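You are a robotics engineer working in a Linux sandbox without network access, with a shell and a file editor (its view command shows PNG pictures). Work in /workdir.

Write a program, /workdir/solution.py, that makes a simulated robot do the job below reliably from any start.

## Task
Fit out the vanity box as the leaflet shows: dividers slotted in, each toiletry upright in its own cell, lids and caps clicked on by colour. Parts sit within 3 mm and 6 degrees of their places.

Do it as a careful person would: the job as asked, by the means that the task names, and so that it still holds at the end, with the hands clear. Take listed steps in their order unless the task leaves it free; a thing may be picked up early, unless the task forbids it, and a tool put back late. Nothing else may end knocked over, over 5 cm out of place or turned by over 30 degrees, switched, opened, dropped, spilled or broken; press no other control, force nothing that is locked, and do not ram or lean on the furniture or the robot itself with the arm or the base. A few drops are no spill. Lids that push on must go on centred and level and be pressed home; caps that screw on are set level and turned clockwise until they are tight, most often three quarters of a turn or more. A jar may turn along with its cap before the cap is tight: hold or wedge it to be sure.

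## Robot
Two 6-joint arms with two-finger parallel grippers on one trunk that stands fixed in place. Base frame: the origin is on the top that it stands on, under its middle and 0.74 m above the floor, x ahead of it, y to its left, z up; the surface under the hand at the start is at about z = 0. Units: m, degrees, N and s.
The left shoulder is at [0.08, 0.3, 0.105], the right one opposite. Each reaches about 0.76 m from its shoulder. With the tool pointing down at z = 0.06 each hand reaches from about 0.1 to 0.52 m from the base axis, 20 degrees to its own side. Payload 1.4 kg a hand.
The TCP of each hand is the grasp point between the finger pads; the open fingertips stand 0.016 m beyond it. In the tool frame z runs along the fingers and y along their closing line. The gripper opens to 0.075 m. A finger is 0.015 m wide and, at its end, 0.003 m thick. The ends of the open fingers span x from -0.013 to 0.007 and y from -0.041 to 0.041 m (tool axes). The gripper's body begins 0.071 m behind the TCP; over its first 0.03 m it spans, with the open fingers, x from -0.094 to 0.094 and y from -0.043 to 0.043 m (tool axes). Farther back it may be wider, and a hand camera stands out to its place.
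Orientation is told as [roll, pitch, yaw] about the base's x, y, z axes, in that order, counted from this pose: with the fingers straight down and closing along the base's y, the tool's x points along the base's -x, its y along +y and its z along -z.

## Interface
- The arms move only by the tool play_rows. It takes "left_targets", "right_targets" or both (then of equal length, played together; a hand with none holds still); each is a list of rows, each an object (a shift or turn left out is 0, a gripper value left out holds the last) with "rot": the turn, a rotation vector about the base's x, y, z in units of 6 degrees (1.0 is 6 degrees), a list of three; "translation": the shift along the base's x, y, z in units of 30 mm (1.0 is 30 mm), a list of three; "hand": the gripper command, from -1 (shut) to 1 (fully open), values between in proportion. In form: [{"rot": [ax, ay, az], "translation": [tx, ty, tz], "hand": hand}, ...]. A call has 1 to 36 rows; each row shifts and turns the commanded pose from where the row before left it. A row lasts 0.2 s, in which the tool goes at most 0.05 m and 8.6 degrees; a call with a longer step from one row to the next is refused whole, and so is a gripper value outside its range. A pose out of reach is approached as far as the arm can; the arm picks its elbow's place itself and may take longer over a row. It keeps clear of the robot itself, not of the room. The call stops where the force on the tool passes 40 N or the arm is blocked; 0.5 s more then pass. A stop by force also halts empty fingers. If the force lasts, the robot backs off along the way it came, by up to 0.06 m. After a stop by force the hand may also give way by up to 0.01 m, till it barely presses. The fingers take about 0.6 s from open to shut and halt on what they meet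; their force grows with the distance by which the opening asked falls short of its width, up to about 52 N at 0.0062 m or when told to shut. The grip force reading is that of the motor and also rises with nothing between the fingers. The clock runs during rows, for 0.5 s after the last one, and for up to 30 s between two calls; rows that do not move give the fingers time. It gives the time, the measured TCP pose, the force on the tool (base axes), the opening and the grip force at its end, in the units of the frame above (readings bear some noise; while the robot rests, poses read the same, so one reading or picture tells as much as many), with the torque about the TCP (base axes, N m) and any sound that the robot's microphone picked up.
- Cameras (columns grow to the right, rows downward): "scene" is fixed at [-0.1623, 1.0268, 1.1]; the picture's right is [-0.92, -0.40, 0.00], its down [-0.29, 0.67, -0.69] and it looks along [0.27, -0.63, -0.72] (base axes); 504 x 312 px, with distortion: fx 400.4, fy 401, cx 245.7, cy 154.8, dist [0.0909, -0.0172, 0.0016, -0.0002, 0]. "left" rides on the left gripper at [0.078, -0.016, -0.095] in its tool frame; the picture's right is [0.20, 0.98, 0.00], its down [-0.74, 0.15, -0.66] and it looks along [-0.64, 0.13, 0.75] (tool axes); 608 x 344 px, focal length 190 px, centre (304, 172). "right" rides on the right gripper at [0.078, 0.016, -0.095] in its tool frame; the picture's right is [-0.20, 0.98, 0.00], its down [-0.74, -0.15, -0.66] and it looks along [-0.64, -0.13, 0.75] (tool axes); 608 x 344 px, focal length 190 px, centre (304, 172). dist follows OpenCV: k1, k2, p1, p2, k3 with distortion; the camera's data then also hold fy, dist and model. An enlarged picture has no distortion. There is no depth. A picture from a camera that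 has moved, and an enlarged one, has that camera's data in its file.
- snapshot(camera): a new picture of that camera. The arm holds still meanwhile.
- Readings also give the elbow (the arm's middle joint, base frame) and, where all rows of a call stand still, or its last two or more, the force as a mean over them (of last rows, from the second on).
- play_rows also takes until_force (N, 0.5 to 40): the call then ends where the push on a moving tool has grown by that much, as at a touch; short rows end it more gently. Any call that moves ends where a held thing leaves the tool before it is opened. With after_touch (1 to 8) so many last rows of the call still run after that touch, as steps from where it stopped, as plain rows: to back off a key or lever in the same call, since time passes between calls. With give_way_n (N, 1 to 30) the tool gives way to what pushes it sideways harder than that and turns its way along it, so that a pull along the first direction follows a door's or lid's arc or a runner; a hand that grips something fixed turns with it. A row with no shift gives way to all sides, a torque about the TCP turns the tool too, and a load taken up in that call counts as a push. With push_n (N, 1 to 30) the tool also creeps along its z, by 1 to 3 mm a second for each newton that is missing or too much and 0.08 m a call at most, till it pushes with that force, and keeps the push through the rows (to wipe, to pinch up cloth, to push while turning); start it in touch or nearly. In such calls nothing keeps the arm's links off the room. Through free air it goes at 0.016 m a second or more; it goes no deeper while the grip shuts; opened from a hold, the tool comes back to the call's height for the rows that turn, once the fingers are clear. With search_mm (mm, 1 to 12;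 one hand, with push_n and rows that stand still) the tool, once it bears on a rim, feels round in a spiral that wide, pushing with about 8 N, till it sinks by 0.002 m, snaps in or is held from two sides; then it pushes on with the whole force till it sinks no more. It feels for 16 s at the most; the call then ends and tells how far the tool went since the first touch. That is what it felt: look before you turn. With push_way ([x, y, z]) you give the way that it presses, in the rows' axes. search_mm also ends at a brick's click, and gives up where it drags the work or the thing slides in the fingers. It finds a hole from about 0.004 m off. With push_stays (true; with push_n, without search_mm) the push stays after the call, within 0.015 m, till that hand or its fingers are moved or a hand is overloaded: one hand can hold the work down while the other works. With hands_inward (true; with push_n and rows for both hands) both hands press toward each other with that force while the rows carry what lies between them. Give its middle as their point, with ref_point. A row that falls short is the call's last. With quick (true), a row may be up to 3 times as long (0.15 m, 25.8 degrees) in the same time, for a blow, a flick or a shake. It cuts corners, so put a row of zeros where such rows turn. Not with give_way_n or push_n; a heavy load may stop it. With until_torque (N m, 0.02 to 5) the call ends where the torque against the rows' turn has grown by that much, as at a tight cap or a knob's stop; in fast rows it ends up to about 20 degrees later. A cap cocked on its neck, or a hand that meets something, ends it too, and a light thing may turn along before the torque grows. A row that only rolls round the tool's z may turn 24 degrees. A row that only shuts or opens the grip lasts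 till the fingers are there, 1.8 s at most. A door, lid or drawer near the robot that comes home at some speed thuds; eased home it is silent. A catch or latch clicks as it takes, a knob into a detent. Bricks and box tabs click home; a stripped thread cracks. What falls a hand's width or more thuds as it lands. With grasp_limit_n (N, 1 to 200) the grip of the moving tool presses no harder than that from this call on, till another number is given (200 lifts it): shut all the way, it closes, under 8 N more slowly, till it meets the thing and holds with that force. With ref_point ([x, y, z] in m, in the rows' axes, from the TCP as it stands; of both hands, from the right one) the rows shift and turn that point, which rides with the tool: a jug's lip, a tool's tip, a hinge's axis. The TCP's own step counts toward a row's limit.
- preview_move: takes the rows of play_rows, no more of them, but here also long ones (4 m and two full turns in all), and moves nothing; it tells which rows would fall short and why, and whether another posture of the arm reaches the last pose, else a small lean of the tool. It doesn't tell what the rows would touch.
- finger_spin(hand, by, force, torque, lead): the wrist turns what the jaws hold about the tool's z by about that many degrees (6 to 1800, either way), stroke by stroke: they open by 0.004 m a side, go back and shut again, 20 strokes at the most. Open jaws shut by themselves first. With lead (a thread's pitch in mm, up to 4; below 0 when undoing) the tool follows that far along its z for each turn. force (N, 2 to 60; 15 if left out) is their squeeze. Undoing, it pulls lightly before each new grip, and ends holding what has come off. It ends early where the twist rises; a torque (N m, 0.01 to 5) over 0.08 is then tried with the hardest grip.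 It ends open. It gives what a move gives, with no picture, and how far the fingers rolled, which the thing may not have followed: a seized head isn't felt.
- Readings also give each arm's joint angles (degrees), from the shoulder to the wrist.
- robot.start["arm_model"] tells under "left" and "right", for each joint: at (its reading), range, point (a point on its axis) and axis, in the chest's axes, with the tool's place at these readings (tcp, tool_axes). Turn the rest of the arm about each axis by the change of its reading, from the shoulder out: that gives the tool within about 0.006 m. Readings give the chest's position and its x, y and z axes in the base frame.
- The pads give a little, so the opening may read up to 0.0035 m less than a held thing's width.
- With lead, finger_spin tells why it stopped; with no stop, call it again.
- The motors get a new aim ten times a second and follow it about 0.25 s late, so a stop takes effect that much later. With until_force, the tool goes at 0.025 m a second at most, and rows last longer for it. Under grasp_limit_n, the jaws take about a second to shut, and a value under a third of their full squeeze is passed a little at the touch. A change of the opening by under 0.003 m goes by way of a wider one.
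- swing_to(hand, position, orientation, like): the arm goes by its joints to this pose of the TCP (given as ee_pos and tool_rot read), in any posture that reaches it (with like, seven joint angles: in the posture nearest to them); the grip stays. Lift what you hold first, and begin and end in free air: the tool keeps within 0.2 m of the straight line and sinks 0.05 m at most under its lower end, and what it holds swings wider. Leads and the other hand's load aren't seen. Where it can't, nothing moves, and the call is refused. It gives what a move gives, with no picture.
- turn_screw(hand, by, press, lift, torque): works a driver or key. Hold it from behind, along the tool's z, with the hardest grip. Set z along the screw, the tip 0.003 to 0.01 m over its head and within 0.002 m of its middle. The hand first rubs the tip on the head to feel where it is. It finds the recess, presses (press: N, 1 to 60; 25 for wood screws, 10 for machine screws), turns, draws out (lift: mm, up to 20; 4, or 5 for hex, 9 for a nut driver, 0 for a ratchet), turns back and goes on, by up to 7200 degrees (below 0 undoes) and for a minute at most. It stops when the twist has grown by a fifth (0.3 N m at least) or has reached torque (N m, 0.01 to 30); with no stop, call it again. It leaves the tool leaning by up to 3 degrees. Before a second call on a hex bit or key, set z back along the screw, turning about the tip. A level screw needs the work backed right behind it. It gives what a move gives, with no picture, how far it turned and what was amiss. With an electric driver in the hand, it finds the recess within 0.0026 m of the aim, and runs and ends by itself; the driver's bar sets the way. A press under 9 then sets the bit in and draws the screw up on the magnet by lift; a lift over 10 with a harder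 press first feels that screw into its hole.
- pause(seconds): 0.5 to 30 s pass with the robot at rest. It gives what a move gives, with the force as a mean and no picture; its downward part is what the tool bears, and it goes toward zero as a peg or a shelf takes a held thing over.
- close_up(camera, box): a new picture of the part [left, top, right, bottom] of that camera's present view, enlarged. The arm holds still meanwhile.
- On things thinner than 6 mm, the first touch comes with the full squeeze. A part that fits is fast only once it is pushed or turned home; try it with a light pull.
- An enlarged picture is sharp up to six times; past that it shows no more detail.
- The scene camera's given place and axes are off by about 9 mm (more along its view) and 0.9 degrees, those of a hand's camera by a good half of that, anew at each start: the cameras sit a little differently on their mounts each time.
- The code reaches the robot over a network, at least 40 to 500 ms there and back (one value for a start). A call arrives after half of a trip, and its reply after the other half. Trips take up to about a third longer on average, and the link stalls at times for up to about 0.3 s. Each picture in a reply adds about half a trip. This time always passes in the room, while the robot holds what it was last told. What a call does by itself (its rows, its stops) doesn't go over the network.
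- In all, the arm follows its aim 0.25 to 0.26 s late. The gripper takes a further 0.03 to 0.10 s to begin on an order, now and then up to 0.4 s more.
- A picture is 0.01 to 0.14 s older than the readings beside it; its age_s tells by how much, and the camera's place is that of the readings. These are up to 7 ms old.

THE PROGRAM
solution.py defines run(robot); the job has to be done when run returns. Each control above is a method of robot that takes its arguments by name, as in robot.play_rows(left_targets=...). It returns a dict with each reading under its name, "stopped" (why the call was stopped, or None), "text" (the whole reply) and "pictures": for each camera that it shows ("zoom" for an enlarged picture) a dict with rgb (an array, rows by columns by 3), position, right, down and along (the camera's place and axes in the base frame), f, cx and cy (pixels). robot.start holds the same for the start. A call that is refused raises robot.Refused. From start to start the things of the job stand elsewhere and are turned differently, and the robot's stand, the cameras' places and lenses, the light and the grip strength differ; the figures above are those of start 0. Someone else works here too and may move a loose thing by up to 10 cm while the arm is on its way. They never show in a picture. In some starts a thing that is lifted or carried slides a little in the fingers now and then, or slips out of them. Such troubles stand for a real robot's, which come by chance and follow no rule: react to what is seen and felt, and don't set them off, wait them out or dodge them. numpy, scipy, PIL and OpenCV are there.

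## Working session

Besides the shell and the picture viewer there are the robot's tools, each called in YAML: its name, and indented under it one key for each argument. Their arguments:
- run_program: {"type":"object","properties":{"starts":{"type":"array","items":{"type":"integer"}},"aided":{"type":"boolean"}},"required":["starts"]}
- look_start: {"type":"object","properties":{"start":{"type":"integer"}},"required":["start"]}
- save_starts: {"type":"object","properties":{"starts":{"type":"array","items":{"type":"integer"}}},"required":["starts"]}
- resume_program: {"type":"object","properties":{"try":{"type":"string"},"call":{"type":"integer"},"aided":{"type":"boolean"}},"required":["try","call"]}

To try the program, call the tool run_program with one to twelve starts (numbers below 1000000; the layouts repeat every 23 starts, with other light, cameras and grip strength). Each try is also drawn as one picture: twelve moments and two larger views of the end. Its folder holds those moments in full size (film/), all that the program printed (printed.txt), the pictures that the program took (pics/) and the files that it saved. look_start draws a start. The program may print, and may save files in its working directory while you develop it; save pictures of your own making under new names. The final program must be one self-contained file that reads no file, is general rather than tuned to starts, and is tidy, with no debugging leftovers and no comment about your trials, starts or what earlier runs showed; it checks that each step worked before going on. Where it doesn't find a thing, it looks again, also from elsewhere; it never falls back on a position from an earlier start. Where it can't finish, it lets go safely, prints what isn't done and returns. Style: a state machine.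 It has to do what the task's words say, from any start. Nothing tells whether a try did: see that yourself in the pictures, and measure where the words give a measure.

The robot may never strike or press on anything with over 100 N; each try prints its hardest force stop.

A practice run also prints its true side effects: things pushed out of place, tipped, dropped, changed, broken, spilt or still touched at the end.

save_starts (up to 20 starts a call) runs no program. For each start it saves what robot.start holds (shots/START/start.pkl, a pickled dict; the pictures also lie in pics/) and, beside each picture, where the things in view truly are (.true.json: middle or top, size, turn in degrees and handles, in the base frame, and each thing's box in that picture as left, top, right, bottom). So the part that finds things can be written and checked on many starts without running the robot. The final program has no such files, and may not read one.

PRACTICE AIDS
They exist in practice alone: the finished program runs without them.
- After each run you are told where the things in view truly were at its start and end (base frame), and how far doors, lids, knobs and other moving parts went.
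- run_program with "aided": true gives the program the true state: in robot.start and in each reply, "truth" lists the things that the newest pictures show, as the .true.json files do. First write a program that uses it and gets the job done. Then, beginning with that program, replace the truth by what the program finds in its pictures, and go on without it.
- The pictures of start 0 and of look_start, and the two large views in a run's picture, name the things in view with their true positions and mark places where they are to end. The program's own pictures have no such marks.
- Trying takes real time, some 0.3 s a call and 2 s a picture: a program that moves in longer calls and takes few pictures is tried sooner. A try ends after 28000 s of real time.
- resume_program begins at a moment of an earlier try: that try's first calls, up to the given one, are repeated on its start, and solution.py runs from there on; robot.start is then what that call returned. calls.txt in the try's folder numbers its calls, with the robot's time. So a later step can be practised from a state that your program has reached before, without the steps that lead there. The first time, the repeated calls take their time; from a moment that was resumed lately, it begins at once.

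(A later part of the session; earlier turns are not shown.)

```bash
cd /workdir; cat src/e_view.py src/k_room.py
```

```text
# ---------------------------------------------------------------- pictures and the fitting of shapes to them

def project(X, f, centre):
    """The pixels of points in a camera's frame; far outside the picture for those behind it."""
    return np.where(X[..., 2:] > 5 * MM, f * X[..., :2] / np.maximum(X[..., 2:], MM) + centre, -1e4)


class View:
    """A picture with its camera's pose T (x right, y down, z along the sight).

    riders are the things that move with the camera, in its frame; robot is the rest of the robot as it stood.
    """

    def __init__(self, rgb, f, centre, T, white):
        self.rgb, self.f, self.centre, self.T = np.asarray(rgb, np.float32), f, np.asarray(centre, float), T
        self.size = np.array(self.rgb.shape[1::-1])
        self.soft = cv2.GaussianBlur(self.rgb, (0, 0), 0.7)
        self.riders, self.robot = [], []
        self.balance(white)

    def balance(self, white):
        self.white = np.asarray(white, np.float32)
        self.tone = tones(self.soft, self.white)
        self.maps, self.half = {}, None

    @property
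    def hiders(self):
        return [thing.at(self.T @ thing.T) for thing in self.riders] + self.robot

    @property
    def eye(self):
        return self.T[:3, 3]

    def local(self, points):
        return (points - self.eye) @ self.T[:3, :3]

    def project(self, points):
        return project(self.local(points), self.f, self.centre)

    def inside(self, uv, border=0):
        return ((uv >= border) & (uv <= self.size - 1 - border)).all(-1)

    def rays(self, uv):
        xy = (np.asarray(uv, float) - self.centre) / self.f
        return unit(np.concatenate([xy, np.ones_like(xy[..., :1])], -1)) @ self.T[:3, :3].T

    def on_level(self, uv, z):
        """Where the sight through pixels meets the height z."""
        rays = self.rays(uv)
        return self.eye + rays * (z - self.eye[2]) / np.minimum(rays[..., 2:], -0.02)

    def map(self, paint):
        if paint not in self.maps:
            self.maps[paint] = likeness(self.tone, paint)
        return self.maps[paint]

    def coarser(self, halvings):
        """The same view with fewer pixels."""
        if not halvings:
            return self
        if self.half is None:
            w, h = self.size // 2
            rgb = cv2.resize(self.rgb[:2 * h, :2 * w], (w, h), interpolation=cv2.INTER_AREA)
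            self.half = View(rgb, self.f / 2, (self.centre - 0.5) / 2, self.T, self.white)
        self.half.T = self.T
        return self.half.coarser(halvings - 1)


def sample(image, uv):
    uv = np.asarray(uv, np.float32)
    grid = uv.reshape(len(uv), -1, 2)
    out = cv2.remap(image, grid, None, cv2.INTER_LINEAR, borderMode=cv2.BORDER_REPLICATE)
    return out.reshape(uv.shape[:-1] + image.shape[2:])


def expected_edges(view, thing, world, most=260):
    """Points on the thing's visible edges: place, pixel, direction across, paints on either side; and the edges' length."""
    lines = apply(thing.T, thing.shape.lines(apply(inv(thing.T), view.eye)))
    pieces = np.ceil(norm(lines[:, 1] - lines[:, 0]) / (8 * MM) + 1e-9).astype(int)
    line = np.repeat(np.arange(len(lines)), pieces)
    step = ((lines[:, 1] - lines[:, 0]) / pieces[:, None])[line]
    starts = lines[line, 0] + step * (np.arange(len(line)) - np.repeat(np.cumsum(pieces) - pieces, pieces))[:, None]
    a, b = view.project(starts), view.project(starts + step)
    lengths = np.where(view.inside(a, -20) & view.inside(b, -20), norm(b - a), 0)
    ends = np.cumsum(lengths)
    gap = max(2.5, ends[-1] / (4 * most))
    marks = np.arange(gap / 2, ends[-1], gap)
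    k = np.searchsorted(ends, marks)
    points = starts[k] + step[k] * (1 - (ends[k] - marks) / lengths[k])[:, None]
    uv, across = view.project(points), unit(b - a)[k, ::-1] * [1, -1]
    keep = view.inside(uv, 3)
    if keep.any():
        keep[keep] = cast(world, view.eye, view.rays(uv[keep]))[1] > norm(points[keep] - view.eye) - 1.5 * MM
    points, uv, across = points[keep], uv[keep], across[keep]
    if not len(points):
        return points, uv, across, np.zeros((0, 2), int), 0.0
    beside = uv[:, None] + across[:, None] * np.array([-2.2, -0.6, 0.6, 2.2])[:, None]
    which, depth, normal, paint = (x.reshape((len(uv), 4) + x.shape[1:])
                                   for x in cast(world, view.eye, view.rays(beside.reshape(-1, 2))))
    depth = np.minimum(depth, 9)
    own = (which[:, 1:3] == world.index(thing)).any(1)
    edge = ((paint[:, 1] != paint[:, 2]) | (np.sum(normal[:, 1] * normal[:, 2], 1) < 0.8)
            | (np.abs(depth[:, 1] - depth[:, 2]) > 0.08 * depth[:, 1]))
    clean = (paint[:, 0] == paint[:, 1]) & (paint[:, 2] == paint[:, 3])
    labels = (paint[:, 1:3] == PAINT["label"]).any(1) & (which[:, 1] == which[:, 2])
    keep = np.flatnonzero(own & edge & clean & ~labels)
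    length, keep = gap * len(keep), keep[np.linspace(0, len(keep) - 1, min(most, len(keep))).astype(int)]
    return points[keep], uv[keep], across[keep], paint[keep][:, 1:3], length


def seen_edges(view, uv, across, paints, reach):
    """Up to three edges in the picture across each expected one: their offsets in pixels and their merits."""
    t = np.arange(-reach - 3, reach + 3.1, 0.5)
    path = uv[:, None] + across[:, None] * t[:, None]
    along = (across[:, ::-1] * [1, -1])[:, None]
    colour = sum(sample(view.soft, path + k * along) for k in (-1.2, 0, 1.2)) / (3 * view.white)
    change = norm(colour[:, 2:] - colour[:, :-2])[:, 3:-3]
    level = colour.mean(2)[:, 4:-4]
    sides = np.ones((2, 2) + change.shape)
    tone = tones(colour, np.ones(3))
    for side in (0, 1):
        for paint in np.unique(paints[:, side]):
            rows = paints[:, side] == paint
            like = likeness(tone[rows], PAINT_NAMES[paint])
            sides[side, 0, rows], sides[side, 1, rows] = like[:, :-8], like[:, 8:]
    suits = (0.06 + sides[0, 0]) * (0.06 + sides[1, 1])
    vague = np.array([PAINTS[name] is None for name in PAINT_NAMES])[paints]
    suits *= np.where(vague[:, 1:] & ~vague[:, :1], 1 - 0.75 * sides[0, 1], 1)
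    suits *= np.where(vague[:, :1] & ~vague[:, 1:], 1 - 0.75 * sides[1, 0], 1)
    contrast = (change / (0.035 + 0.06 * level)) ** 2
    merit = (suits * contrast / (1 + contrast))[:, 1:-1]
    before, here, after = change[:, :-2], change[:, 1:-1], change[:, 2:]
    merit = np.where((here > before) & (here >= after) & view.inside(path[:, 5:-5], 1), merit, 0)
    offset = t[5:-5] + 0.25 * np.clip((before - after) / np.minimum(before - 2 * here + after, -1e-9), -1, 1)
    best = np.argsort(-merit, 1)[:, :3]
    return np.take_along_axis(offset, best, 1), np.take_along_axis(merit, best, 1)


def firmness(shift, turn, frame=np.eye(4)):
    """The information matrix of a pose known to so many mm and degrees (one number, or one for each axis of a frame)."""
    axes = np.kron(np.eye(2), frame[:3, :3])
    return axes @ np.diag(np.r_[np.ones(3) * shift * MM, np.ones(3) * turn * DEG] ** -2.0) @ axes.T


def stages_for(view, thing, error):
    """The stages of a fit that begins up to so many mm off."""
    pixels = error * MM * view.f / norm(thing.centre - view.eye)
    halvings = int(np.clip(np.ceil(np.log2(pixels / 6)), 0, 3))
    return [(halvings, 7)] + [(h, 5) for h in range(halvings, -1, -1)] + [(0, 2.5)]


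class Fit:
    """Moves cameras and things until the things' edges lie on those in the pictures.

    free maps a view or a thing to the firmness of its present pose; marks are things that stay put.
    Each stage tells how often the pictures are halved and how many pixels away an edge is sought.
    For each thing, length then tells how many pixels of edge should show, and share how much of that does.
    """

    def __init__(self, views, world, free, marks=(), stages=((1, 7), (0, 5), (0, 2.5))):
        self.views, self.world, self.movers = views, world, list(free)
        self.things = [m for m in self.movers if m not in views] + list(marks)
        self.guess = [m.T for m in self.movers]
        self.prior = block_diag(*free.values())
        self.gained, self.share, self.length = 0 * self.prior, {}, {}
        for halvings, reach in stages:
            self.step(halvings, reach)

    def slopes(self, view, focal, thing, points, across):
        """How the movers' twists shift the points across their edges, in pixels."""
        X = view.local(points)
        push = focal / X[:, 2:] * np.c_[across, -np.sum(across * X[:, :2], 1) / X[:, 2]] @ view.T[:3, :3].T
        J = np.zeros((len(points), len(self.prior)))
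        for i, mover in enumerate(self.movers):
            if mover is view or mover is thing:
                J[:, 6 * i:6 * i + 6] = (1 if mover is thing else -1) * np.c_[push, np.cross(points - mover.T[:3, 3], push)]
        return J

    def step(self, halvings, reach):
        found = []
        self.share, self.length = dict.fromkeys(self.things, 0.0), dict.fromkeys(self.things, 0.0)
        for view in self.views:
            coarse, world = view.coarser(halvings), view.hiders + self.world
            for i, thing in enumerate(self.things):
                points, uv, across, paints, length = expected_edges(coarse, thing, world)
                self.length[thing] += length
                if len(uv):
                    found.append((self.slopes(view, coarse.f, thing, points, across), np.full(len(uv), i))
                                 + seen_edges(coarse, uv, across, paints, reach))
        if not found:
            return
        J, owner, offset, merit = (np.concatenate(x) for x in zip(*found))
        strayed = np.concatenate([twist_to(guess, m.T) for guess, m in zip(self.guess, self.movers)])
        move = np.zeros(len(self.prior))
        for width in np.geomspace(reach * 0.7, max(0.6, reach / 6), 9):
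            weight = merit * np.exp(-0.5 * ((offset - (J @ move)[:, None]) / width) ** 2)
            weight = weight / (weight.sum(1, keepdims=True) + 0.12)
            trust = 1 / max(1.0, width) ** 2
            self.gained = trust * J.T @ (J * weight.sum(1)[:, None])
            move = np.linalg.solve(self.gained + self.prior,
                                   trust * J.T @ (weight * offset).sum(1) - self.prior @ strayed)
        for i, mover in enumerate(self.movers):
            mover.T = nudged(mover.T, move[6 * i:6 * i + 6])
        close = np.abs(offset - (J @ move)[:, None]) < 1.1
        matched = np.minimum((merit * close).max(1) / 0.3, 1)
        for i, thing in enumerate(self.things):
            if self.length[thing]:
                self.share[thing] = matched[owner == i].mean()

    def doubt(self, mover):
        """The covariance of a mover's twist."""
        i = 6 * self.movers.index(mover)
        return np.linalg.inv(self.gained + self.prior)[i:i + 6, i:i + 6]




# ---------------------------------------------------------------- what is known to be where

def table_top(low, high):
    return Thing("table", Blocks([cuboid(*np.c_[low, high] / MM, (-20, -2), "table")]), np.eye(4))


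class Room:
    """The things on the table as last seen, and the walls behind it and to its right."""

    def __init__(self, rng):
        self.rng = rng
        self.box = Thing("vanity box", box_shape(), paint="felt")
        self.leaflet = Thing("leaflet", leaflet_shape(), paint="paper")
        self.boards = [Thing("board", board_shape(rails), paint="board") for rails in (True, False)]
        self.parts = leaflet_parts()
        self.stands = [post(0, 0, 52, 45), post(0, 0, 42, 900)]
        for s in SIDES.values():
            self.stands += [post(0.06, 0.3 * s, 42, 100), slab("stand", (22, 98), (300 * s - 102, 300 * s + 102), (0, 12))]
        self.any_leaflet = slab("leaflet", (470, 900), (-900, 900), (0, 900))
        self.any_part, self.unsure = slab("part", (-100, 800), (-900, 900), (-900, 120)), True
        self.bound(0.66, -0.40)
        self.top = table_top((-0.2, -1.1), (1.0, 1.1))

    def things(self, *without):
        """All that is found on the table."""
        found = [thing for thing in [self.box, self.leaflet] + self.boards + self.parts if thing.T is not None]
        return self.stands + [thing for thing in found if thing not in without]

    def obstacles(self, *without):
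        """The things, the walls, and the spaces in which something not yet found may stand."""
        unknown = [self.any_leaflet] * (self.leaflet.T is None) + [self.any_part] * self.unsure
        return self.things(*without) + self.walls + unknown

    def lift_for(self, part, T):
        """How far a part has to go straight up from a pose to be clear of the box or of its host."""
        if part.kind == "cover":
            return 18 * MM
        return (RIM - FLOOR + (12 if part.kind == "divider" else 6)) * MM if self.in_box(T[:3, 3]) else 15 * MM

    def in_box(self, point):
        return (np.abs(apply(inv(self.box.T), point)[:2]) < self.box.shape.bounds[1][:2]).all()

    def move_box(self, T, *without):
        """Puts the box, and what is in it, at a new pose."""
        move = T @ inv(self.box.T)
        for part in self.parts:
            if part.T is not None and part not in without and self.in_box(part.centre):
                part.T = move @ part.T
        self.box.T = T

    def ground(self, part):
        """Lowers or lifts a part outside the box onto the table or board that it must be resting on."""
        foot = part.corners[part.corners[:, 2].argmin()]
        edge = min(np.max(np.abs(apply(inv(board.T), foot)[:2]) - board.shape.bounds[1][:2]) for board in self.boards)
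        levels = np.array([0.0] * int(edge > -8 * MM) + [BOARD_TOP * MM] * int(edge < 8 * MM))
        step = levels[np.abs(levels - foot[2]).argmin()] - foot[2]
        if step > -12 * MM and not self.in_box(part.centre):
            part.T = shifted(part.T, step * EZ)

    def goal(self, part):
        return (part.host or self.box).T @ part.home

    def bound(self, back, right):
        """Sets where the walls begin."""
        self.back, self.right = back, right
        self.top = table_top(*self.table)
        self.walls = [slab("wall", (back / MM + 5, 1500), (-1500, 1500), (0, 1200)),
                      slab("wall", (-900, 1500), (-1500, right / MM - 5), (0, 1200)),
                      slab("next table", (-200, 900), (right / MM + 1210, 1800), (0, 120))]

    @property
    def table(self):
        """Two opposite corners of the table."""
        return np.array([-0.04, self.right]), np.array([self.back, self.right + 1.2])

    def evidence(self, shots, *without):
        return [Evidence(shot, self.things(*without) + [self.top]) for shot in shots]

    def best_of(self, evidence, thing, place, count):
        """The views that show most of a place."""
        points = np.r_[place[:2], 0.4 * thing.shape.bounds[1][2] + 0.01] + 0.5 * thing.reach * np.r_[np.eye(3)[:2], -np.eye(3)[:2], [[0, 0, 0]]]
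        merit = np.array([each.votes(points, thing.cues)[1].mean() * each.view.f / norm(points[-1] - each.view.eye) for each in evidence])
        return [evidence[k] for k in np.argsort(-merit)[:count] if merit[k] > 0]

    def refine(self, thing, shots, firm, stages=((0, 5), (0, 3), (0, 2))):
        """Fits a thing's edges in several views."""
        free = {thing: firm, **{shot: firmness(1, 0.25) for shot in shots[1:]}}
        cameras = [shot.T for shot in shots]
        fit = Fit(shots, self.things(thing) + [thing], free, (), stages)
        for shot, T in zip(shots, cameras):
            shot.T = T
        return fit

    def has_room(self, thing, *without):
        """Whether a thing's middle is over the table and not within another thing."""
        low, high = self.table
        others = [other.distance(thing.centre[None])[0] for other in self.things(*self.boards, *without)]
        return (low < thing.centre[:2]).all() and (thing.centre[:2] < high).all() and min(others) > 0.3 * np.ptp(thing.shape.bounds, axis=0).min()

    def candidates(self, evidence, thing, places, ground=(0.0, 0.0), turn=np.pi):
        """Poses near the places, each with its merit, best first."""
        found = []
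        for place in places:
            best = self.best_of(evidence, thing, place, 8)
            for rest in thing.rests if best else ():
                merit, T = search(best, thing, place, rest, self.rng, ground, turn)
                if self.has_room(thing.at(T), thing):
                    found.append((merit - 0.03 * (rest != UPRIGHT), T, best))
        return sorted(found, key=lambda each: -each[0])

    def find_front(self, shots):
        """Turns the box so that the wall with the yellow plate is its front; tells whether the views leave no doubt."""
        wall = np.array([(x, -95.5, z) for x in range(-48, 49, 3) for z in (20, 23, 27, 30)]) * MM
        plate, beside = np.abs(wall[:, 0]) < 26 * MM, np.abs(wall[:, 0]) > 35 * MM
        poses, weights = [self.box.T @ flat_pose(0, 0, yaw) for yaw in (0, np.pi)], np.zeros(2)
        for shot, (k, T) in itertools.product(shots, enumerate(poses)):
            points = apply(T, wall)
            to, uv = points - shot.eye, shot.project(points)
            seen = shot.inside(uv) & (cast(shot.hiders + self.things(), shot.eye, unit(to))[1] > norm(to) - 3 * MM)
            if min(seen[plate].mean(), seen[beside].mean()) > 0.3:
                yellow = sample(shot.soft, uv[:, None])[:, 0] / shot.white @ [0, 1, -0.7] + 0.02
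                contrast = np.median(yellow[plate & seen]) / max(np.median(yellow[beside & seen]), 0.02)
                size = np.clip(np.mean(unit(to) @ T[:3, 1] * shot.f / norm(to)) / 200, 0, 1) ** 2
                weights[k] += size * np.clip((contrast - 1.45) / 0.4, -1, 1)
        self.box.T = poses[weights.argmax()]
        self.box.note = weights  # dev
        return np.ptp(weights) > 1.2

    def find_walls(self, shots):
        """The walls begin where a dark skirting runs along the table."""
        xs, ys = np.arange(0, 0.9, 0.005), self.box.T[1, 3] - np.arange(-0.55, 0.85, 0.005)
        votes, seen = tally(self.evidence(shots), ["skirting"], xs, ys, [0.0])[..., 0]
        beside = np.abs(np.abs(ys - self.box.T[1, 3]) - 0.42) < 0.1
        back = np.flatnonzero((votes[:, beside].sum(1) > 0.35 * seen[:, beside].sum(1) + 5) & (xs > 0.55))
        right = np.flatnonzero((votes[20:120].sum(0) > 0.4 * seen[20:120].sum(0) + 5) & (ys < -0.37))
        self.bound(xs[back[0]] if len(back) else self.back, ys[right[0]] if len(right) else self.right)

    def fit_fixture(self, thing, evidence, poses, least):
        """Gives a thing that stands flat the one of the poses at which its edges fit best, if they fit well enough."""
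        found = [(least, None)]
        for thing.T in poses:
            shots = [each.view for each in self.best_of(evidence, thing, thing.centre, 6)]
            fit = self.refine(thing, shots, firmness((25, 25, 0.1), (0.01, 0.01, 5)), ((2, 6), (2, 4), (1, 4), (0, 4), (0, 2.5)))
            found.append((fit.share[thing], thing.T))
        thing.T = max(found, key=lambda each: each[0])[1]

    def find_leaflet(self, shots):
        """Its foot is a line with paper right behind it and none before it."""
        evidence = self.evidence(shots, self.leaflet)
        xs, ys = np.arange(0.36, self.back, 0.005), self.box.T[1, 3] + np.arange(-0.5, 0.5, 0.005)
        votes, seen = tally(evidence, ["paper"], xs, ys, [7 * MM])[..., 0]
        pattern = np.full((11, 95), -1.0)
        pattern[5:, 5:-5] = 1
        score = cv2.filter2D(votes / (seen + 1), -1, pattern, borderType=cv2.BORDER_CONSTANT)
        i, j = np.unravel_index(score.argmax(), score.shape)
        self.fit_fixture(self.leaflet, evidence, [flat_pose(xs[i], ys[j] + aside) for aside in (0, -0.03, 0.03)], 0.6)

    def find_boards(self, shots):
        """The rack is to the left of the box, the plain board to its right."""
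        evidence, (low, high), y = self.evidence(shots, *self.boards), self.table, self.box.T[1, 3]
        for board, area in zip(self.boards, (((low[0], y), high), (low, (high[0], y)))):
            places = likely_places(evidence, board, *area, 1)
            self.fit_fixture(board, evidence, [T for _, T, _ in self.candidates(evidence, board, places * 2, turn=0.05)], 0.4)

    def find_dividers(self, shots):
        """The dividers begin in the slots of the rack."""
        evidence, rack = self.evidence(shots), self.boards[0]
        for part, x in zip(self.parts, RACK_SLOTS):
            part.T = rack.T @ flat_pose(x * MM, 0, np.pi / 2, BOARD_TOP * MM)
        for part in self.parts[:len(RACK_SLOTS)]:
            views = [each.view for each in self.best_of(evidence, part, part.centre, 6)]
            self.refine(part, views, firmness((2, 2, 1), (1, 1, 0.5)), ((0, 3), (0, 2)))

    def find_part(self, part, shots, low, high, level=BOARD_TOP):
        """Seeks a part within an area, up to some level in mm, by its paints; its edges decide among the best poses."""
        evidence = self.evidence(shots, part)
        found = self.candidates(evidence, part, likely_places(evidence, part, low, high, 3), (0.0, level * MM))
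        tried = [(0.0, None)]
        for merit, part.T, best in found[:4]:
            if merit > max(0.0, 0.6 * found[0][0]):
                fit = self.refine(part, [each.view for each in best[:5]], firmness((6, 6, 4), 15))
                merit = weigh(best, part, part.T[None])[0]
                if fit.share[part] > 0.3 and merit > 0:
                    tried.append((merit + 0.5 * fit.share[part], part.T))
        part.note, part.T = max(tried, key=lambda each: each[0])  # dev
        part.T = max(tried, key=lambda each: each[0])[1]
        if part.T is not None:
            self.ground(part)

    def recognise(self, part, shot):
        """The pose at which a close view shows a part near where it was last seen, or None."""
        evidence, foot = self.evidence([shot], part), part.corners[:, 2].min()
        poses = [(weigh(evidence, part, part.T[None])[0], part.T, 8)]
        if part.kind != "divider" or not self.stands_upright(part):
            found = self.candidates(evidence, part, [part.centre[:2]], (foot - 8 * MM, foot + 5 * MM))
            poses += [(merit, T, 3) for merit, T, _ in found if merit > found[0][0] - 0.25]
        tried = []
        for _, T, error in poses:
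            trial = part.at(T)
            fit = Fit([shot], self.things(part) + [trial], {trial: firmness(8, 2 if part.kind == "divider" else 10)}, (),
                      stages_for(shot, trial, error))
            tried.append((fit.share[trial], fit.length[trial], weigh(evidence, part, trial.T[None])[0], trial.T))
        longest = max(length for _, length, _, _ in tried) + 1
        share, _, merit, T = max(tried, key=lambda each: (each[0] - 0.3) * each[1] / longest + 0.7 * each[2])
        say("recognise", [f"{s:.2f}/{n:.0f}/{m:.2f}/t{angle_between(T[:3, 2], EZ) / DEG:.0f}" for s, n, m, T in tried])  # dev
        return T if share > 0.35 and merit > -0.05 else None

    def stands_upright(self, part):
        return part.T[2, 2] > np.cos(12 * DEG)

    def register(self, shot, *without):
        """Fits a camera's pose to the box; tells whether that worked."""
        camera = shot.T
        fit = Fit([shot], self.things(*without), {shot: firmness(8, 1.5)}, [self.box], stages_for(shot, self.box, 8))
        say("register", f"{fit.share[self.box]:.2f}/{fit.length[self.box]:.0f}", (twist_to(camera, shot.T) * U6).round(1))  # dev
        if fit.share[self.box] < 0.45 or fit.length[self.box] < 200:
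            shot.T = camera
            return False
        return True
```

```bash
cd /workdir; cat src/l_grasps.py src/j_calibration.py dev/hooks.py dev/recorder.py dev/j1.py; sed -n 1,73p dev/core.py
```

```text
# ---------------------------------------------------------------- grips, and routes from grip to grip

PAD = 11 * MM       # the middle of the contact lies this far beyond the TCP
PLAY = 2.5 * MM     # the least that each finger stands off a part before and after a grip
LEANS = (0, 8, 16, 25, 35, 45, 55, 70, 90, 110, 125, 135, 145, 160)


@lru_cache(maxsize=None)
def grips_of(part):
    """The ways to hold a part: the hand's poses in the part's frame, the widths, and what each way costs."""
    low, high = part.band
    heights = [h for h in high - np.array((2.5, 4, 5.5, 7, 10, 13) if part.kind == "cover" else (4, 8, 13, 20, 30)) if h > low + 3]
    sides, offsets = (0, 90) if part.kind == "carton" else (0,), (0, 14, 45, 58, 70) if part.kind == "divider" else (0,)
    line = np.arange(low, high)[:, None] * MM * EZ
    balls, radii = hand_balls("left", 0)
    grips = []
    for side, lean, x, h in itertools.product(sides, np.unique([LEANS, np.negative(LEANS)]), np.unique([offsets, np.negative(offsets)]), heights):
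        R = spin(2, side * DEG) @ spin(1, -lean * DEG) @ DOWN
        grip = pose(np.array([x, 0, h]) * MM - PAD * R[:, 2], R)
        across, _, along = apply(inv(grip), line + x * MM * EX).T / MM
        contact = np.sum((np.abs(along - 2) < 14) & (across < 7) & (across > -17 + 0.8 * along))
        tips = apply(grip, np.array([(x, 0, 16) for x in FINGER_LEVELS[0, 1:3]]) * MM)[:, 2].min()
        if part.kind == "cover" and abs(lean) < 60 and tips < 0.8 * MM:
            continue
        if contact >= 6 and (part.shape.distance(apply(grip, balls[radii > 0])) - radii[radii > 0]).min() > 5 * MM:
            grips.append((grip, np.abs(R[:, 1]) @ part.size, 14 / contact + abs(x) / 30 + (min(abs(lean), 60) / 40) ** 2))
    return tuple(map(np.array, zip(*grips)))


def turns_of(part):
    """The turns about its own axis that leave a part the same."""
    return pose(R=spin(2, np.arange(0, 360, 12 if part.round else 180) * DEG))


def way_out(hand):
    """Upward, but within the plane of the fingers."""
    return unit(EZ - hand[..., :3, 1] * hand[..., 2:3, 1])


def hand_gap(arm, hands, width, obstacles):
    """How far the hand stays from the obstacles at its poses and on the way out from them."""
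    centres, radii = hand_balls(arm.side, round(width / MM))
    return np.min([gaps(apply(shifted(hands, up * way_out(hands)), centres), radii, obstacles) for up in (0, 0.02, 0.045)], 0)


class Stop:
    """A pose of a part at which a hand may take it or leave it, and what that costs each arm with each grip."""

    def __init__(self, part, T, room, arms, grips):
        self.poses, lift = T @ turns_of(part), room.lift_for(part, T)
        self.costs = np.full((len(arms), len(grips[0]), len(self.poses)), np.inf)
        hands = self.poses @ grips[0][:, None]
        ground = [] if part.kind == "cover" and abs(T[2, 2]) > 0.5 else room.boards
        others = room.obstacles(part, part.host, part.cover, *room.boards)
        wanted = (hands[..., 2, 2] < -0.42) & (np.abs(hands[..., 2, 1]) < 0.45)
        for (a, arm), width in itertools.product(enumerate(arms), np.unique(grips[1])):
            g, t = np.nonzero(wanted & (grips[1] == width)[:, None])
            ends = shifted(hands[g, t], np.array([-3 * MM, lift])[:, None, None] * way_out(hands[g, t]))
            spare = arm.room(arm.posture_for(ends)).min(0)
            g, t, spare = (x[spare > 1.5 * DEG] for x in (g, t, spare))
            if len(g):
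                postures, opening = arm.posture_for(hands[g, t]), width + 2 * PLAY
                below = clearance(arm, postures, ground, opening)
                links = gaps(apply(arm.base, link_balls(arm.side, postures))[:, 3:], LINK_RADII[3:] + 8 * MM, others)
                beside = np.minimum(hand_gap(arm, hands[g, t], opening, others), links)
                cost = (grips[2][g] + 4 * DEG / spare + 4 * hands[g, t, 2, 1] ** 2 + 0.5 * (1 + hands[g, t, 2, 2])
                        + 1.2 * MM / np.maximum(below, 1e-6) + 2.5 * MM / np.maximum(beside, 1e-6))
                self.costs[a, g, t] = np.where((below > 0.9 * MM) & (beside > 0.8 * MM), cost, np.inf)
        self.cost = self.costs.min(2)


class Leg:
    """One carry of a part: which arm, which grip, and the part's poses at both ends."""

    def __init__(self, arms, grips, start, end, final):
        a, g = np.unravel_index((start.cost + end.cost).argmin(), start.cost.shape)
        self.arm, self.final, self.grip, self.width = arms[a], final, grips[0][g], grips[1][g]
        self.start, self.end = (stop.poses[stop.costs[a, g].argmin()] for stop in (start, end))


def free_places(part, room, arms):
    """Roomy places on the table or a board: some within easy reach of each arm, some of both."""
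    (x0, y0), (x1, y1) = room.table
    points = np.array([(x, y, 0.0) for x in np.arange(x0 + 0.05, x1 - 0.05, 0.015) for y in np.arange(y0 + 0.06, y1 - 0.06, 0.015)])
    space = np.min([thing.distance(points + 0.011 * EZ) for thing in room.obstacles(part, *room.boards)], 0)
    for board in room.boards:
        edge = np.max(np.abs(apply(inv(board.T), points)[:, :2]) - board.shape.bounds[1][:2], 1)
        points[edge < 0, 2] = BOARD_TOP * MM
        space = np.minimum(space, np.abs(edge) + 0.012)
    space = np.minimum(space, room.boards[0].distance(points + 0.011 * EZ))
    ease = np.array([-np.abs(norm(points - shoulder_axis(arm.side)) - 0.38) for arm in arms])
    places = []
    for merit in (*ease, ease.min(0)):
        merit = np.where(space > 0.6 * part.reach + 0.016, np.minimum(space, 0.085) + 0.35 * merit, -np.inf)
        for _ in range(3):
            best = points[merit.argmax()]
            if merit.max() > -np.inf and all(norm(best - place) > 0.04 for place in places):
                places.append(best)
            merit[norm(points - best) < 0.09] = -np.inf
    return places


def plan_leg(part, room, arms):
    """The first carry of the cheapest route to a part's place, with up to two stops on the table for a new grip.

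    If an arm holds the part already, the route begins with that grip.
    """
    def link(a, b):
        return (a.cost + b.cost).min() + LEG_COST

    def stop_on(place, R, above=0.0):
        return Stop(part, grounded(part, place[None], R[None], place[2:] + above)[0], room, arms, grips)

    grips, holder = grips_of(part), next((arm for arm in arms if arm.held), None)
    if holder:
        grips = [np.concatenate([each, [extra]]) for each, extra in zip(grips, (inv(holder.hold), holder.width + 2 * MM, 0))]
    start, end = (Stop(part, T, room, arms, grips) for T in (part.T, room.goal(part)))
    if holder:
        start.cost = np.full_like(start.cost, np.inf)
        start.cost[arms.index(holder), -1] = 0
    routes, least = [(link(start, end), end)], start.cost.min() + end.cost.min() + 2 * LEG_COST
    if routes[0][0] > least + 3 and part.kind != "divider":
        upright = [spin(2, yaw * DEG) for yaw in ((0,) if part.round else (0, 45, 90, 135))]
        lying = [spin(2, yaw * DEG) @ spin(0, np.pi / 2) for yaw in range(0, 360, 45)]
        topples = part.kind == "cover" and part.T[2, 2] < -0.5 and part.size[2] > 0.6 * part.size[0]
        places, stops, others = free_places(part, room, arms), [], room.obstacles(part, *room.boards)
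        for rests in (upright, lying):
            for R, place in itertools.product(rests, places):
                corners = apply(grounded(part, place[None], R[None], place[2:]), part.shape.corners)
                if gaps(corners, np.zeros(corners.shape[1]), others)[0] > 8 * MM:
                    rest = stop_on(place, R)
                    stops.append((stop_on(place, R @ spin(0, 18 * DEG), MM) if topples and rests is lying else rest, rest))
            onward = [link(rest, end) for _, rest in stops]
            for (drop, rest), ahead in zip(stops, onward):
                ahead = min(ahead, *(link(rest, again) + more for (again, _), more in zip(stops, onward)))
                routes.append((link(start, drop) + ahead, drop))
            if min(cost for cost, _ in routes) < least + 9:
                break
    cost, first = min(routes, key=lambda route: route[0])
    if cost == np.inf:
        raise Trouble("no grip leads to its place")
    leg = Leg(arms, grips, start, first, first is end)
    leg.note = cost, start.cost.min(), end.cost.min()  # dev
    return leg


LEG_COST = 2.0
# ---------------------------------------------------------------- calibration

def table_colour(views):
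    """The colour that the table has in a camera: the commonest near-grey where the table should be."""
    pixels = []
    for view in views:
        grid = np.stack(np.meshgrid(*(np.arange(2, n, 4) for n in view.size)), -1).reshape(-1, 2)
        x, y, _ = view.on_level(grid, 0).T
        pixels.append(view.rgb[grid[:, 1], grid[:, 0]][(x > -0.05) & (x < 0.5) & (np.abs(y) < 0.4)])
    pixels = np.vstack(pixels)
    pixels = pixels[pixels.mean(1) > 0.6 * np.percentile(pixels.mean(1), 85)]
    chroma, grey = pixels / pixels.mean(1, keepdims=True), np.array([1.0, 1.06, 0.92])
    for within in (0.15, 0.08, 0.05, 0.03, 0.03):
        near = norm(chroma - grey) <= max(within, np.percentile(norm(chroma - grey), 3))
        grey = np.median(chroma[near], 0)
    return np.median(pixels[near], 0)


def root_of(information):
    return np.linalg.cholesky(information).T


class Calibration:
    """Finds the arms' errors and the box's place from how the cameras saw the box and the fingers."""

    def __init__(self, arms, room):
        self.arms, self.room, self.box = arms, room, room.box
        self.sightings, self.mounts = {arm: [] for arm in arms}, {arm: [] for arm in arms}

    def add_fingers(self, shot):
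        arm = shot.arm
        own = View(shot.rgb, shot.f, shot.centre, arm.given_mount, shot.white)
        hand = hand_things(arm.side, np.eye(4), shot.stance[arm][1])
        fit = Fit([own], hand, {own: firmness(5, 0.5)}, hand[:2], ((1, 7), (1, 5), (0, 5), (0, 2.5)))
        self.mounts[arm].append((min(fit.share.values()), twist_to(arm.given_mount, own.T), fit.gained + fit.prior))

    def box_poses(self, shot, rough):
        """Where the box may be for a view: where it is known to be, then where its colours put it."""
        if self.box.T is not None:
            yield self.box.T
        if rough:
            evidence = self.room.evidence([shot], self.box)
            places = likely_places(evidence, self.box, (0.12, -0.4), (0.55, 0.4), 2)
            for _, T, _ in self.room.candidates(evidence, self.box, places)[:1]:
                yield from (T @ flat_pose(0, 0, quarter * np.pi / 2) for quarter in (0, 1))

    def add_box(self, shot):
        """Fits a camera's pose to the box and, if that works, learns from it."""
        rough, camera, found = len(self.sightings[shot.arm]) < 5, shot.T, [(0.45, None)]
        for T in self.box_poses(shot, rough):
            if self.box.T is not None and np.cos(heading(T[:, 0]) - heading(self.box.T[:, 0])) < 0:
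                T = T @ flat_pose(0, 0, np.pi)
            box = self.box.at(T)
            for stages in ((((2, 6), (1, 7), (1, 4)),) if rough else ()) + (((0, 5), (0, 2.5), (0, 2.5)),):
                fit = Fit([shot], [box] + self.room.stands, {shot: firmness(20, 4) if rough else firmness(6, 1.2)}, [box], stages)
            if fit.length[box] > 200:
                found.append((fit.share[box], (T, shot.T, fit.doubt(shot))))
            shot.T = camera
            if T is self.box.T and fit.share[box] > 0.6:
                break
        best = max(found, key=lambda each: each[0])[1]
        shot.note = np.round(max(f[0] for f in found), 2)  # dev
        if best:
            T, camera, doubt = best
            turn = np.kron(np.eye(2), T[:3, :3])
            doubt = turn.T @ doubt @ turn + np.linalg.inv(firmness(0.8, 0.12))
            self.sightings[shot.arm].append((shot.stance[shot.arm][0], inv(T) @ camera, root_of(np.linalg.inv(doubt))))
            if self.box.T is None:
                self.box.T = T
            self.solve()

    def misfits(self, x):
        box, misfits = flat_pose(*x[:3]), []
        for arm, errors in zip(self.arms, x[3:].reshape(-1, len(USUAL_ERRORS))):
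            misfits.append(0.5 * (errors - USUAL_ERRORS) / ERROR_SPREAD)
            if self.mounts[arm]:
                _, twists, informations = zip(*sorted(self.mounts[arm], key=lambda mount: -mount[0])[:5])
                misfits.append(root_of(np.mean(informations, 0)) @ (errors[MOUNT] - np.median(twists, 0)))
            if self.sightings[arm]:
                motors, cameras, roots = map(np.array, zip(*self.sightings[arm]))
                off = twist_to(inv(box) @ arm.camera_for(motors, errors), cameras)
                misfits.append(0.5 * np.einsum("nij,nj->ni", roots, off).ravel())
        return np.concatenate(misfits)

    def solve(self):
        start = np.r_[self.box.T[:2, 3], heading(self.box.T[:, 0]), np.ravel([arm.errors for arm in self.arms])]
        scale = np.r_[0.01, 0.01, 0.02, np.tile(ERROR_SPREAD, len(self.arms))]
        x = least_squares(self.misfits, start, x_scale=scale, loss="soft_l1", max_nfev=25, ftol=1e-4).x
        self.box.T = flat_pose(*x[:3])
        for arm, errors in zip(self.arms, x[3:].reshape(-1, len(USUAL_ERRORS))):
            arm.errors = errors


# ---- development hooks
U6 = np.r_[[1e3] * 3, [1 / DEG] * 3]
LINES = []
def say(*a):
    t = REC.log[-1][2]['t'] if 'REC' in globals() and REC.log and not isinstance(REC.log[-1][2], str) and 't' in REC.log[-1][2] else 0
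    with np.printoptions(suppress=True, linewidth=200): LINES.append(f"[{len(REC.log) + OFFSET0 if 'REC' in globals() else 0}] " + ' '.join(map(str, a)))
OFFSET0 = 0
def true_error(job, part):
    tr = job.rig.link.reading.get('truth')
    if not tr: return ''
    tr = tr['things'] if isinstance(tr, dict) else tr
    box = [t for t in tr if t['name'] == 'vanity box']; mine = [t for t in tr if t['name'] == part.name]
    if box: job.true_box = flat_pose(*box[0]['centre'][:2], box[0]['yaw'] * DEG)
    if not mine or not hasattr(job, 'true_box'): return 'no truth'
    want = apply((part.host.home @ part.home) if part.host else part.home, part.middle)
    e = min((apply(inv(job.true_box), np.array(t['centre'])) - want for t in mine), key=norm)
    return f'TRUE {(e / MM).round(1)}'
STATES = {}
def checkpoint(job, state):
    import pickle
    room = job.room; things = [room.box, room.leaflet] + room.boards + room.parts
    leg = job.leg and {**job.leg.__dict__, 'arm': job.arms.index(job.leg.arm)}
    STATES[len(REC.log) + OFFSET0] = pickle.dumps(dict(state=state.__name__, T=[x.T for x in things], back=room.back, right=room.right, unsure=room.unsure,
        parts=[(p.placed, p.attempts) for p in room.parts], part=job.part and room.parts.index(job.part), leg=leg, seen=getattr(job, 'seen', None),
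        arms=[dict(errors=a.errors, white=a.white, given_mount=a.given_mount, focal=a.focal, centre=a.centre, size=a.size, hold=a.hold, held=a.held and room.parts.index(a.held)) for a in job.arms],
        aims=job.rig.link.aims, reading={k: v for k, v in job.rig.link.reading.items() if k not in ('pictures', 'truth')}))
    say('==', state.__name__, f"t={job.rig.link.reading['t']:.0f}")
    open('say.txt', 'w').write('\n'.join(LINES))
def restore(robot, S):
    class Proxy:
        Refused = robot.Refused
        start = {**S['reading'], 'pictures': {s: dict(position=[0, 0, 0], right=EX, down=EY, along=EZ, f=1, cx=1, cy=1, rgb=np.zeros((2, 2, 3))) for s in SIDES}}
        def __getattr__(s, n): return getattr(robot, n)
    job = Job(Proxy()); room = job.room; room.bound(S['back'], S['right']); room.unsure = S['unsure']
    for x, T in zip([room.box, room.leaflet] + room.boards + room.parts, S['T']): x.T = T
    for p, x in zip(room.parts, S['parts']): p.placed, p.attempts = x[:2]
    for a, d in zip(job.arms, S['arms']): a.__dict__.update(d); a.held = None if d['held'] is None else room.parts[d['held']]
    job.rig.link.aims = S['aims']; job.part = None if S['part'] is None else room.parts[S['part']]; job.seen = S['seen']
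    if S['leg']: job.leg = Leg.__new__(Leg); job.leg.__dict__.update(S['leg']); job.leg.arm = job.arms[S['leg']['arm']]
    return job, getattr(job, S['state'])


# ---- development only
import pickle, time, traceback
class Recorder:
    def __init__(s, robot):
        s.robot, s.start, s.Refused, s.log = robot, robot.start, robot.Refused, []
    def __getattr__(s, name):
        def call(**k):
            t = time.time()
            try:
                r = getattr(s.robot, name)(**k)
            except s.Refused as e:
                s.log.append((name, k, str(e), 0)); print('REFUSED', name, e); raise
            s.log.append((name, k, r, time.time() - t))
            if r['stopped']: print(f'   [{len(s.log)}] stopped:', r['stopped'][:150])
            return r
        return call
    def dump(s, **more):
        def small(r):
            if isinstance(r, str): return r
            return {**r, 'pictures': {n: {**p, 'rgb': cv2.imencode('.png', np.ascontiguousarray(p['rgb']))[1]} for n, p in (r.get('pictures') or {}).items()}}
        pickle.dump(dict(start=small(s.start), log=[(n, k, small(r), t) for n, k, r, t in s.log], **more), open('log.pkl', 'wb'))
_run = run
def run(robot):
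    global REC, NOTES
    REC = Recorder(robot); NOTES = []; t = time.time(); c = time.process_time()
    try:
        _run(REC)
    except Exception:
        print(traceback.format_exc()[-1200:])
    finally:
        print(f'calls {len(REC.log)} pics {sum(n in ("snapshot", "close_up") for n, *_ in REC.log)} real {time.time() - t:.0f} cpu {time.process_time() - c:.0f}')
        REC.dump(notes=NOTES, states=STATES, offset=OFFSET0); open('say.txt', 'w').write('\n'.join(LINES))
from core import *
np.set_printoptions(precision=2,formatter={'float':lambda x:'%5.2f'%x})
for i,side,A,a,b,rep in track(sys.argv[1]):
    if int(sys.argv[2])<=i<=int(sys.argv[3]) and side=='left': print(i,len(A)-1,'dAim',(A[-1]-A[0])/DEG,'moved',(b-a)/DEG,'lag',(A[-1]-b)/DEG)
import glob,os,sys,pickle
sys.path.insert(0,'/workdir/dev')
from tile import tile
exec(compile(''.join(open(f).read() for f in sorted(glob.glob('/workdir/src/*.py'))+['/workdir/dev/hooks.py']),'/workdir/dev/all.py','exec'))
open('/workdir/dev/all.py','w').write(''.join(open(f).read() for f in sorted(glob.glob('/workdir/src/*.py'))+['/workdir/dev/hooks.py']))
np.set_printoptions(suppress=True,linewidth=170,precision=3)
def picT(c): 
    U,_,V=np.linalg.svd(np.array([c['right'],c['down'],c['along']]).T); return pose(c['position'],U@V)
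def readT(r,side): return pose(r[side+'_ee_pos'],Rotation.from_euler('xyz',r[side+'_tool_rot'],degrees=True).as_matrix()@np.diag([-1.,1,-1]))
def draw(view,things,world,scale=2,gamma=0.8):
    im=cv2.resize(np.uint8(255*(view.rgb/255)**gamma),None,fx=scale,fy=scale,interpolation=cv2.INTER_CUBIC)
    for t in things:
        P,uv,ac,pa,_=expected_edges(view,t,world,500)
        for u in uv: cv2.circle(im,tuple(np.int32(np.round(((u+0.5)*scale-0.5)*16))),12,(255,0,255),-1,cv2.LINE_AA,4)
    return im
def load(path):
    """A recorded run: pictures decoded."""
    if not os.path.exists(path): path=sorted(glob.glob(f'/workdir/runs/{path}*'))[-1]
    D=pickle.load(open(path+'/log.pkl','rb'))
    for r in [D['start']]+[e[2] for e in D['log']]:
        if not isinstance(r,str):
            for p in r['pictures'].values(): p['rgb']=cv2.imdecode(p['rgb'],1)
    return D
class Replay:
    """Answers the program's calls from a recorded run."""
    class Refused(Exception): pass
    class End(BaseException): pass
    def __init__(s,D,upto=None): s.start,s.log,s.i,s.upto=D['start'],D['log'],0,upto or len(D['log'])
    def __getattr__(s,name):
        def call(**k):
            if s.i>=s.upto or s.log[s.i][0]!=name: raise s.End(f'{s.i} {name}')
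            r=s.log[s.i][2];s.i+=1
            if isinstance(r,str): raise s.Refused(r)
            return r
        return call
U6=np.r_[[1e3]*3,[1/DEG]*3]
def truth(s):
    import json
    T={}
    for c in ['scene','left','right']:
        for t in json.load(open(f'/workdir/shots/{s%23}/pics/000_{c}.true.json'))['things']: T[(t['name'],tuple(t['centre']))]=t
    return list(T.values())
def views_of(D,tags=('cal','survey','wall')):
    link=Link(Replay(D));arms={s:Arm(link,s) for s in SIDES};end=D['notes'][-1];V=[]
    for a,e,w in zip(arms.values(),end['errors'],end['white']): a.errors,a.white=e,w
    for n in D['notes']:
        if n['tag'] in tags:
            a=arms[n['side']];p=list(D['log'][n['call']][2]['pictures'].values())[0]
            v=View(p['rgb'],p['f'],(p['cx']-.5,p['cy']-.5),a.camera_for(n['motors'],a.errors),a.white)
            v.hiders=hand_things(a.side,v.T@inv(a.mount),n.get('width',0.075));v.tag=n['tag'];V.append(v)
    return V,end['box']
def rectify(V,origin,ex,ey,nx,ny):
    P=origin+np.arange(nx)[None,:,None]*ex+np.arange(ny)[:,None,None]*ey;S=[]
    for v in V:
        e=Evidence(v,v.hiders);uv=v.project(P);r,c=e.pixels(uv);ok=v.inside(uv)&(cv2.erode(e.depth,np.ones((3,3)))[r//4,c//4]>8)
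        S.append(np.where(ok[...,None],sample(v.rgb,uv)/v.white*140,np.nan))
    import warnings;warnings.simplefilter('ignore')
    return np.uint8(np.clip(np.nan_to_num(np.nanmedian(S,0)),0,255))
def track(path):
    """Per moving call: index, side, aims per row (joints), motors before and after, reply."""
    D=pickle.load(open(sorted(glob.glob(f'/workdir/runs/{path}*'))[-1]+'/log.pkl','rb')) if isinstance(path,str) else path
    r=D['start'];off=D.get('offset',0);S=pickle.loads(D['states'][min(D['states'])]);aims=dict(S['aims']);r=S['reading'];out=[]
    for i,(name,k,rep,_) in enumerate(D['log']):
        if isinstance(rep,str) or 'left_ee_pos' not in rep: continue
        if name=='swing_to': aims[k['hand']]=readT({k['hand']+'_ee_pos':k['position'],k['hand']+'_tool_rot':k['orientation']},k['hand'])
        for side in SIDES:
            if side+'_targets' in k:
                A=[aims[side]]
                for row in k[side+'_targets']: A.append(nudged(A[-1],np.r_[np.array(row['translation'])*.03,np.array(row['rot'])*6*DEG]))
                aims[side]=A[-1];out.append((i+1+off,side,inverse(side,np.array(A)),inverse(side,readT(r,side)),inverse(side,readT(rep,side)),rep))
        if rep['stopped'] or 'now the measured one' in rep['text']: aims={s:readT(rep,s) for s in SIDES}
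        r=rep
    return out
```

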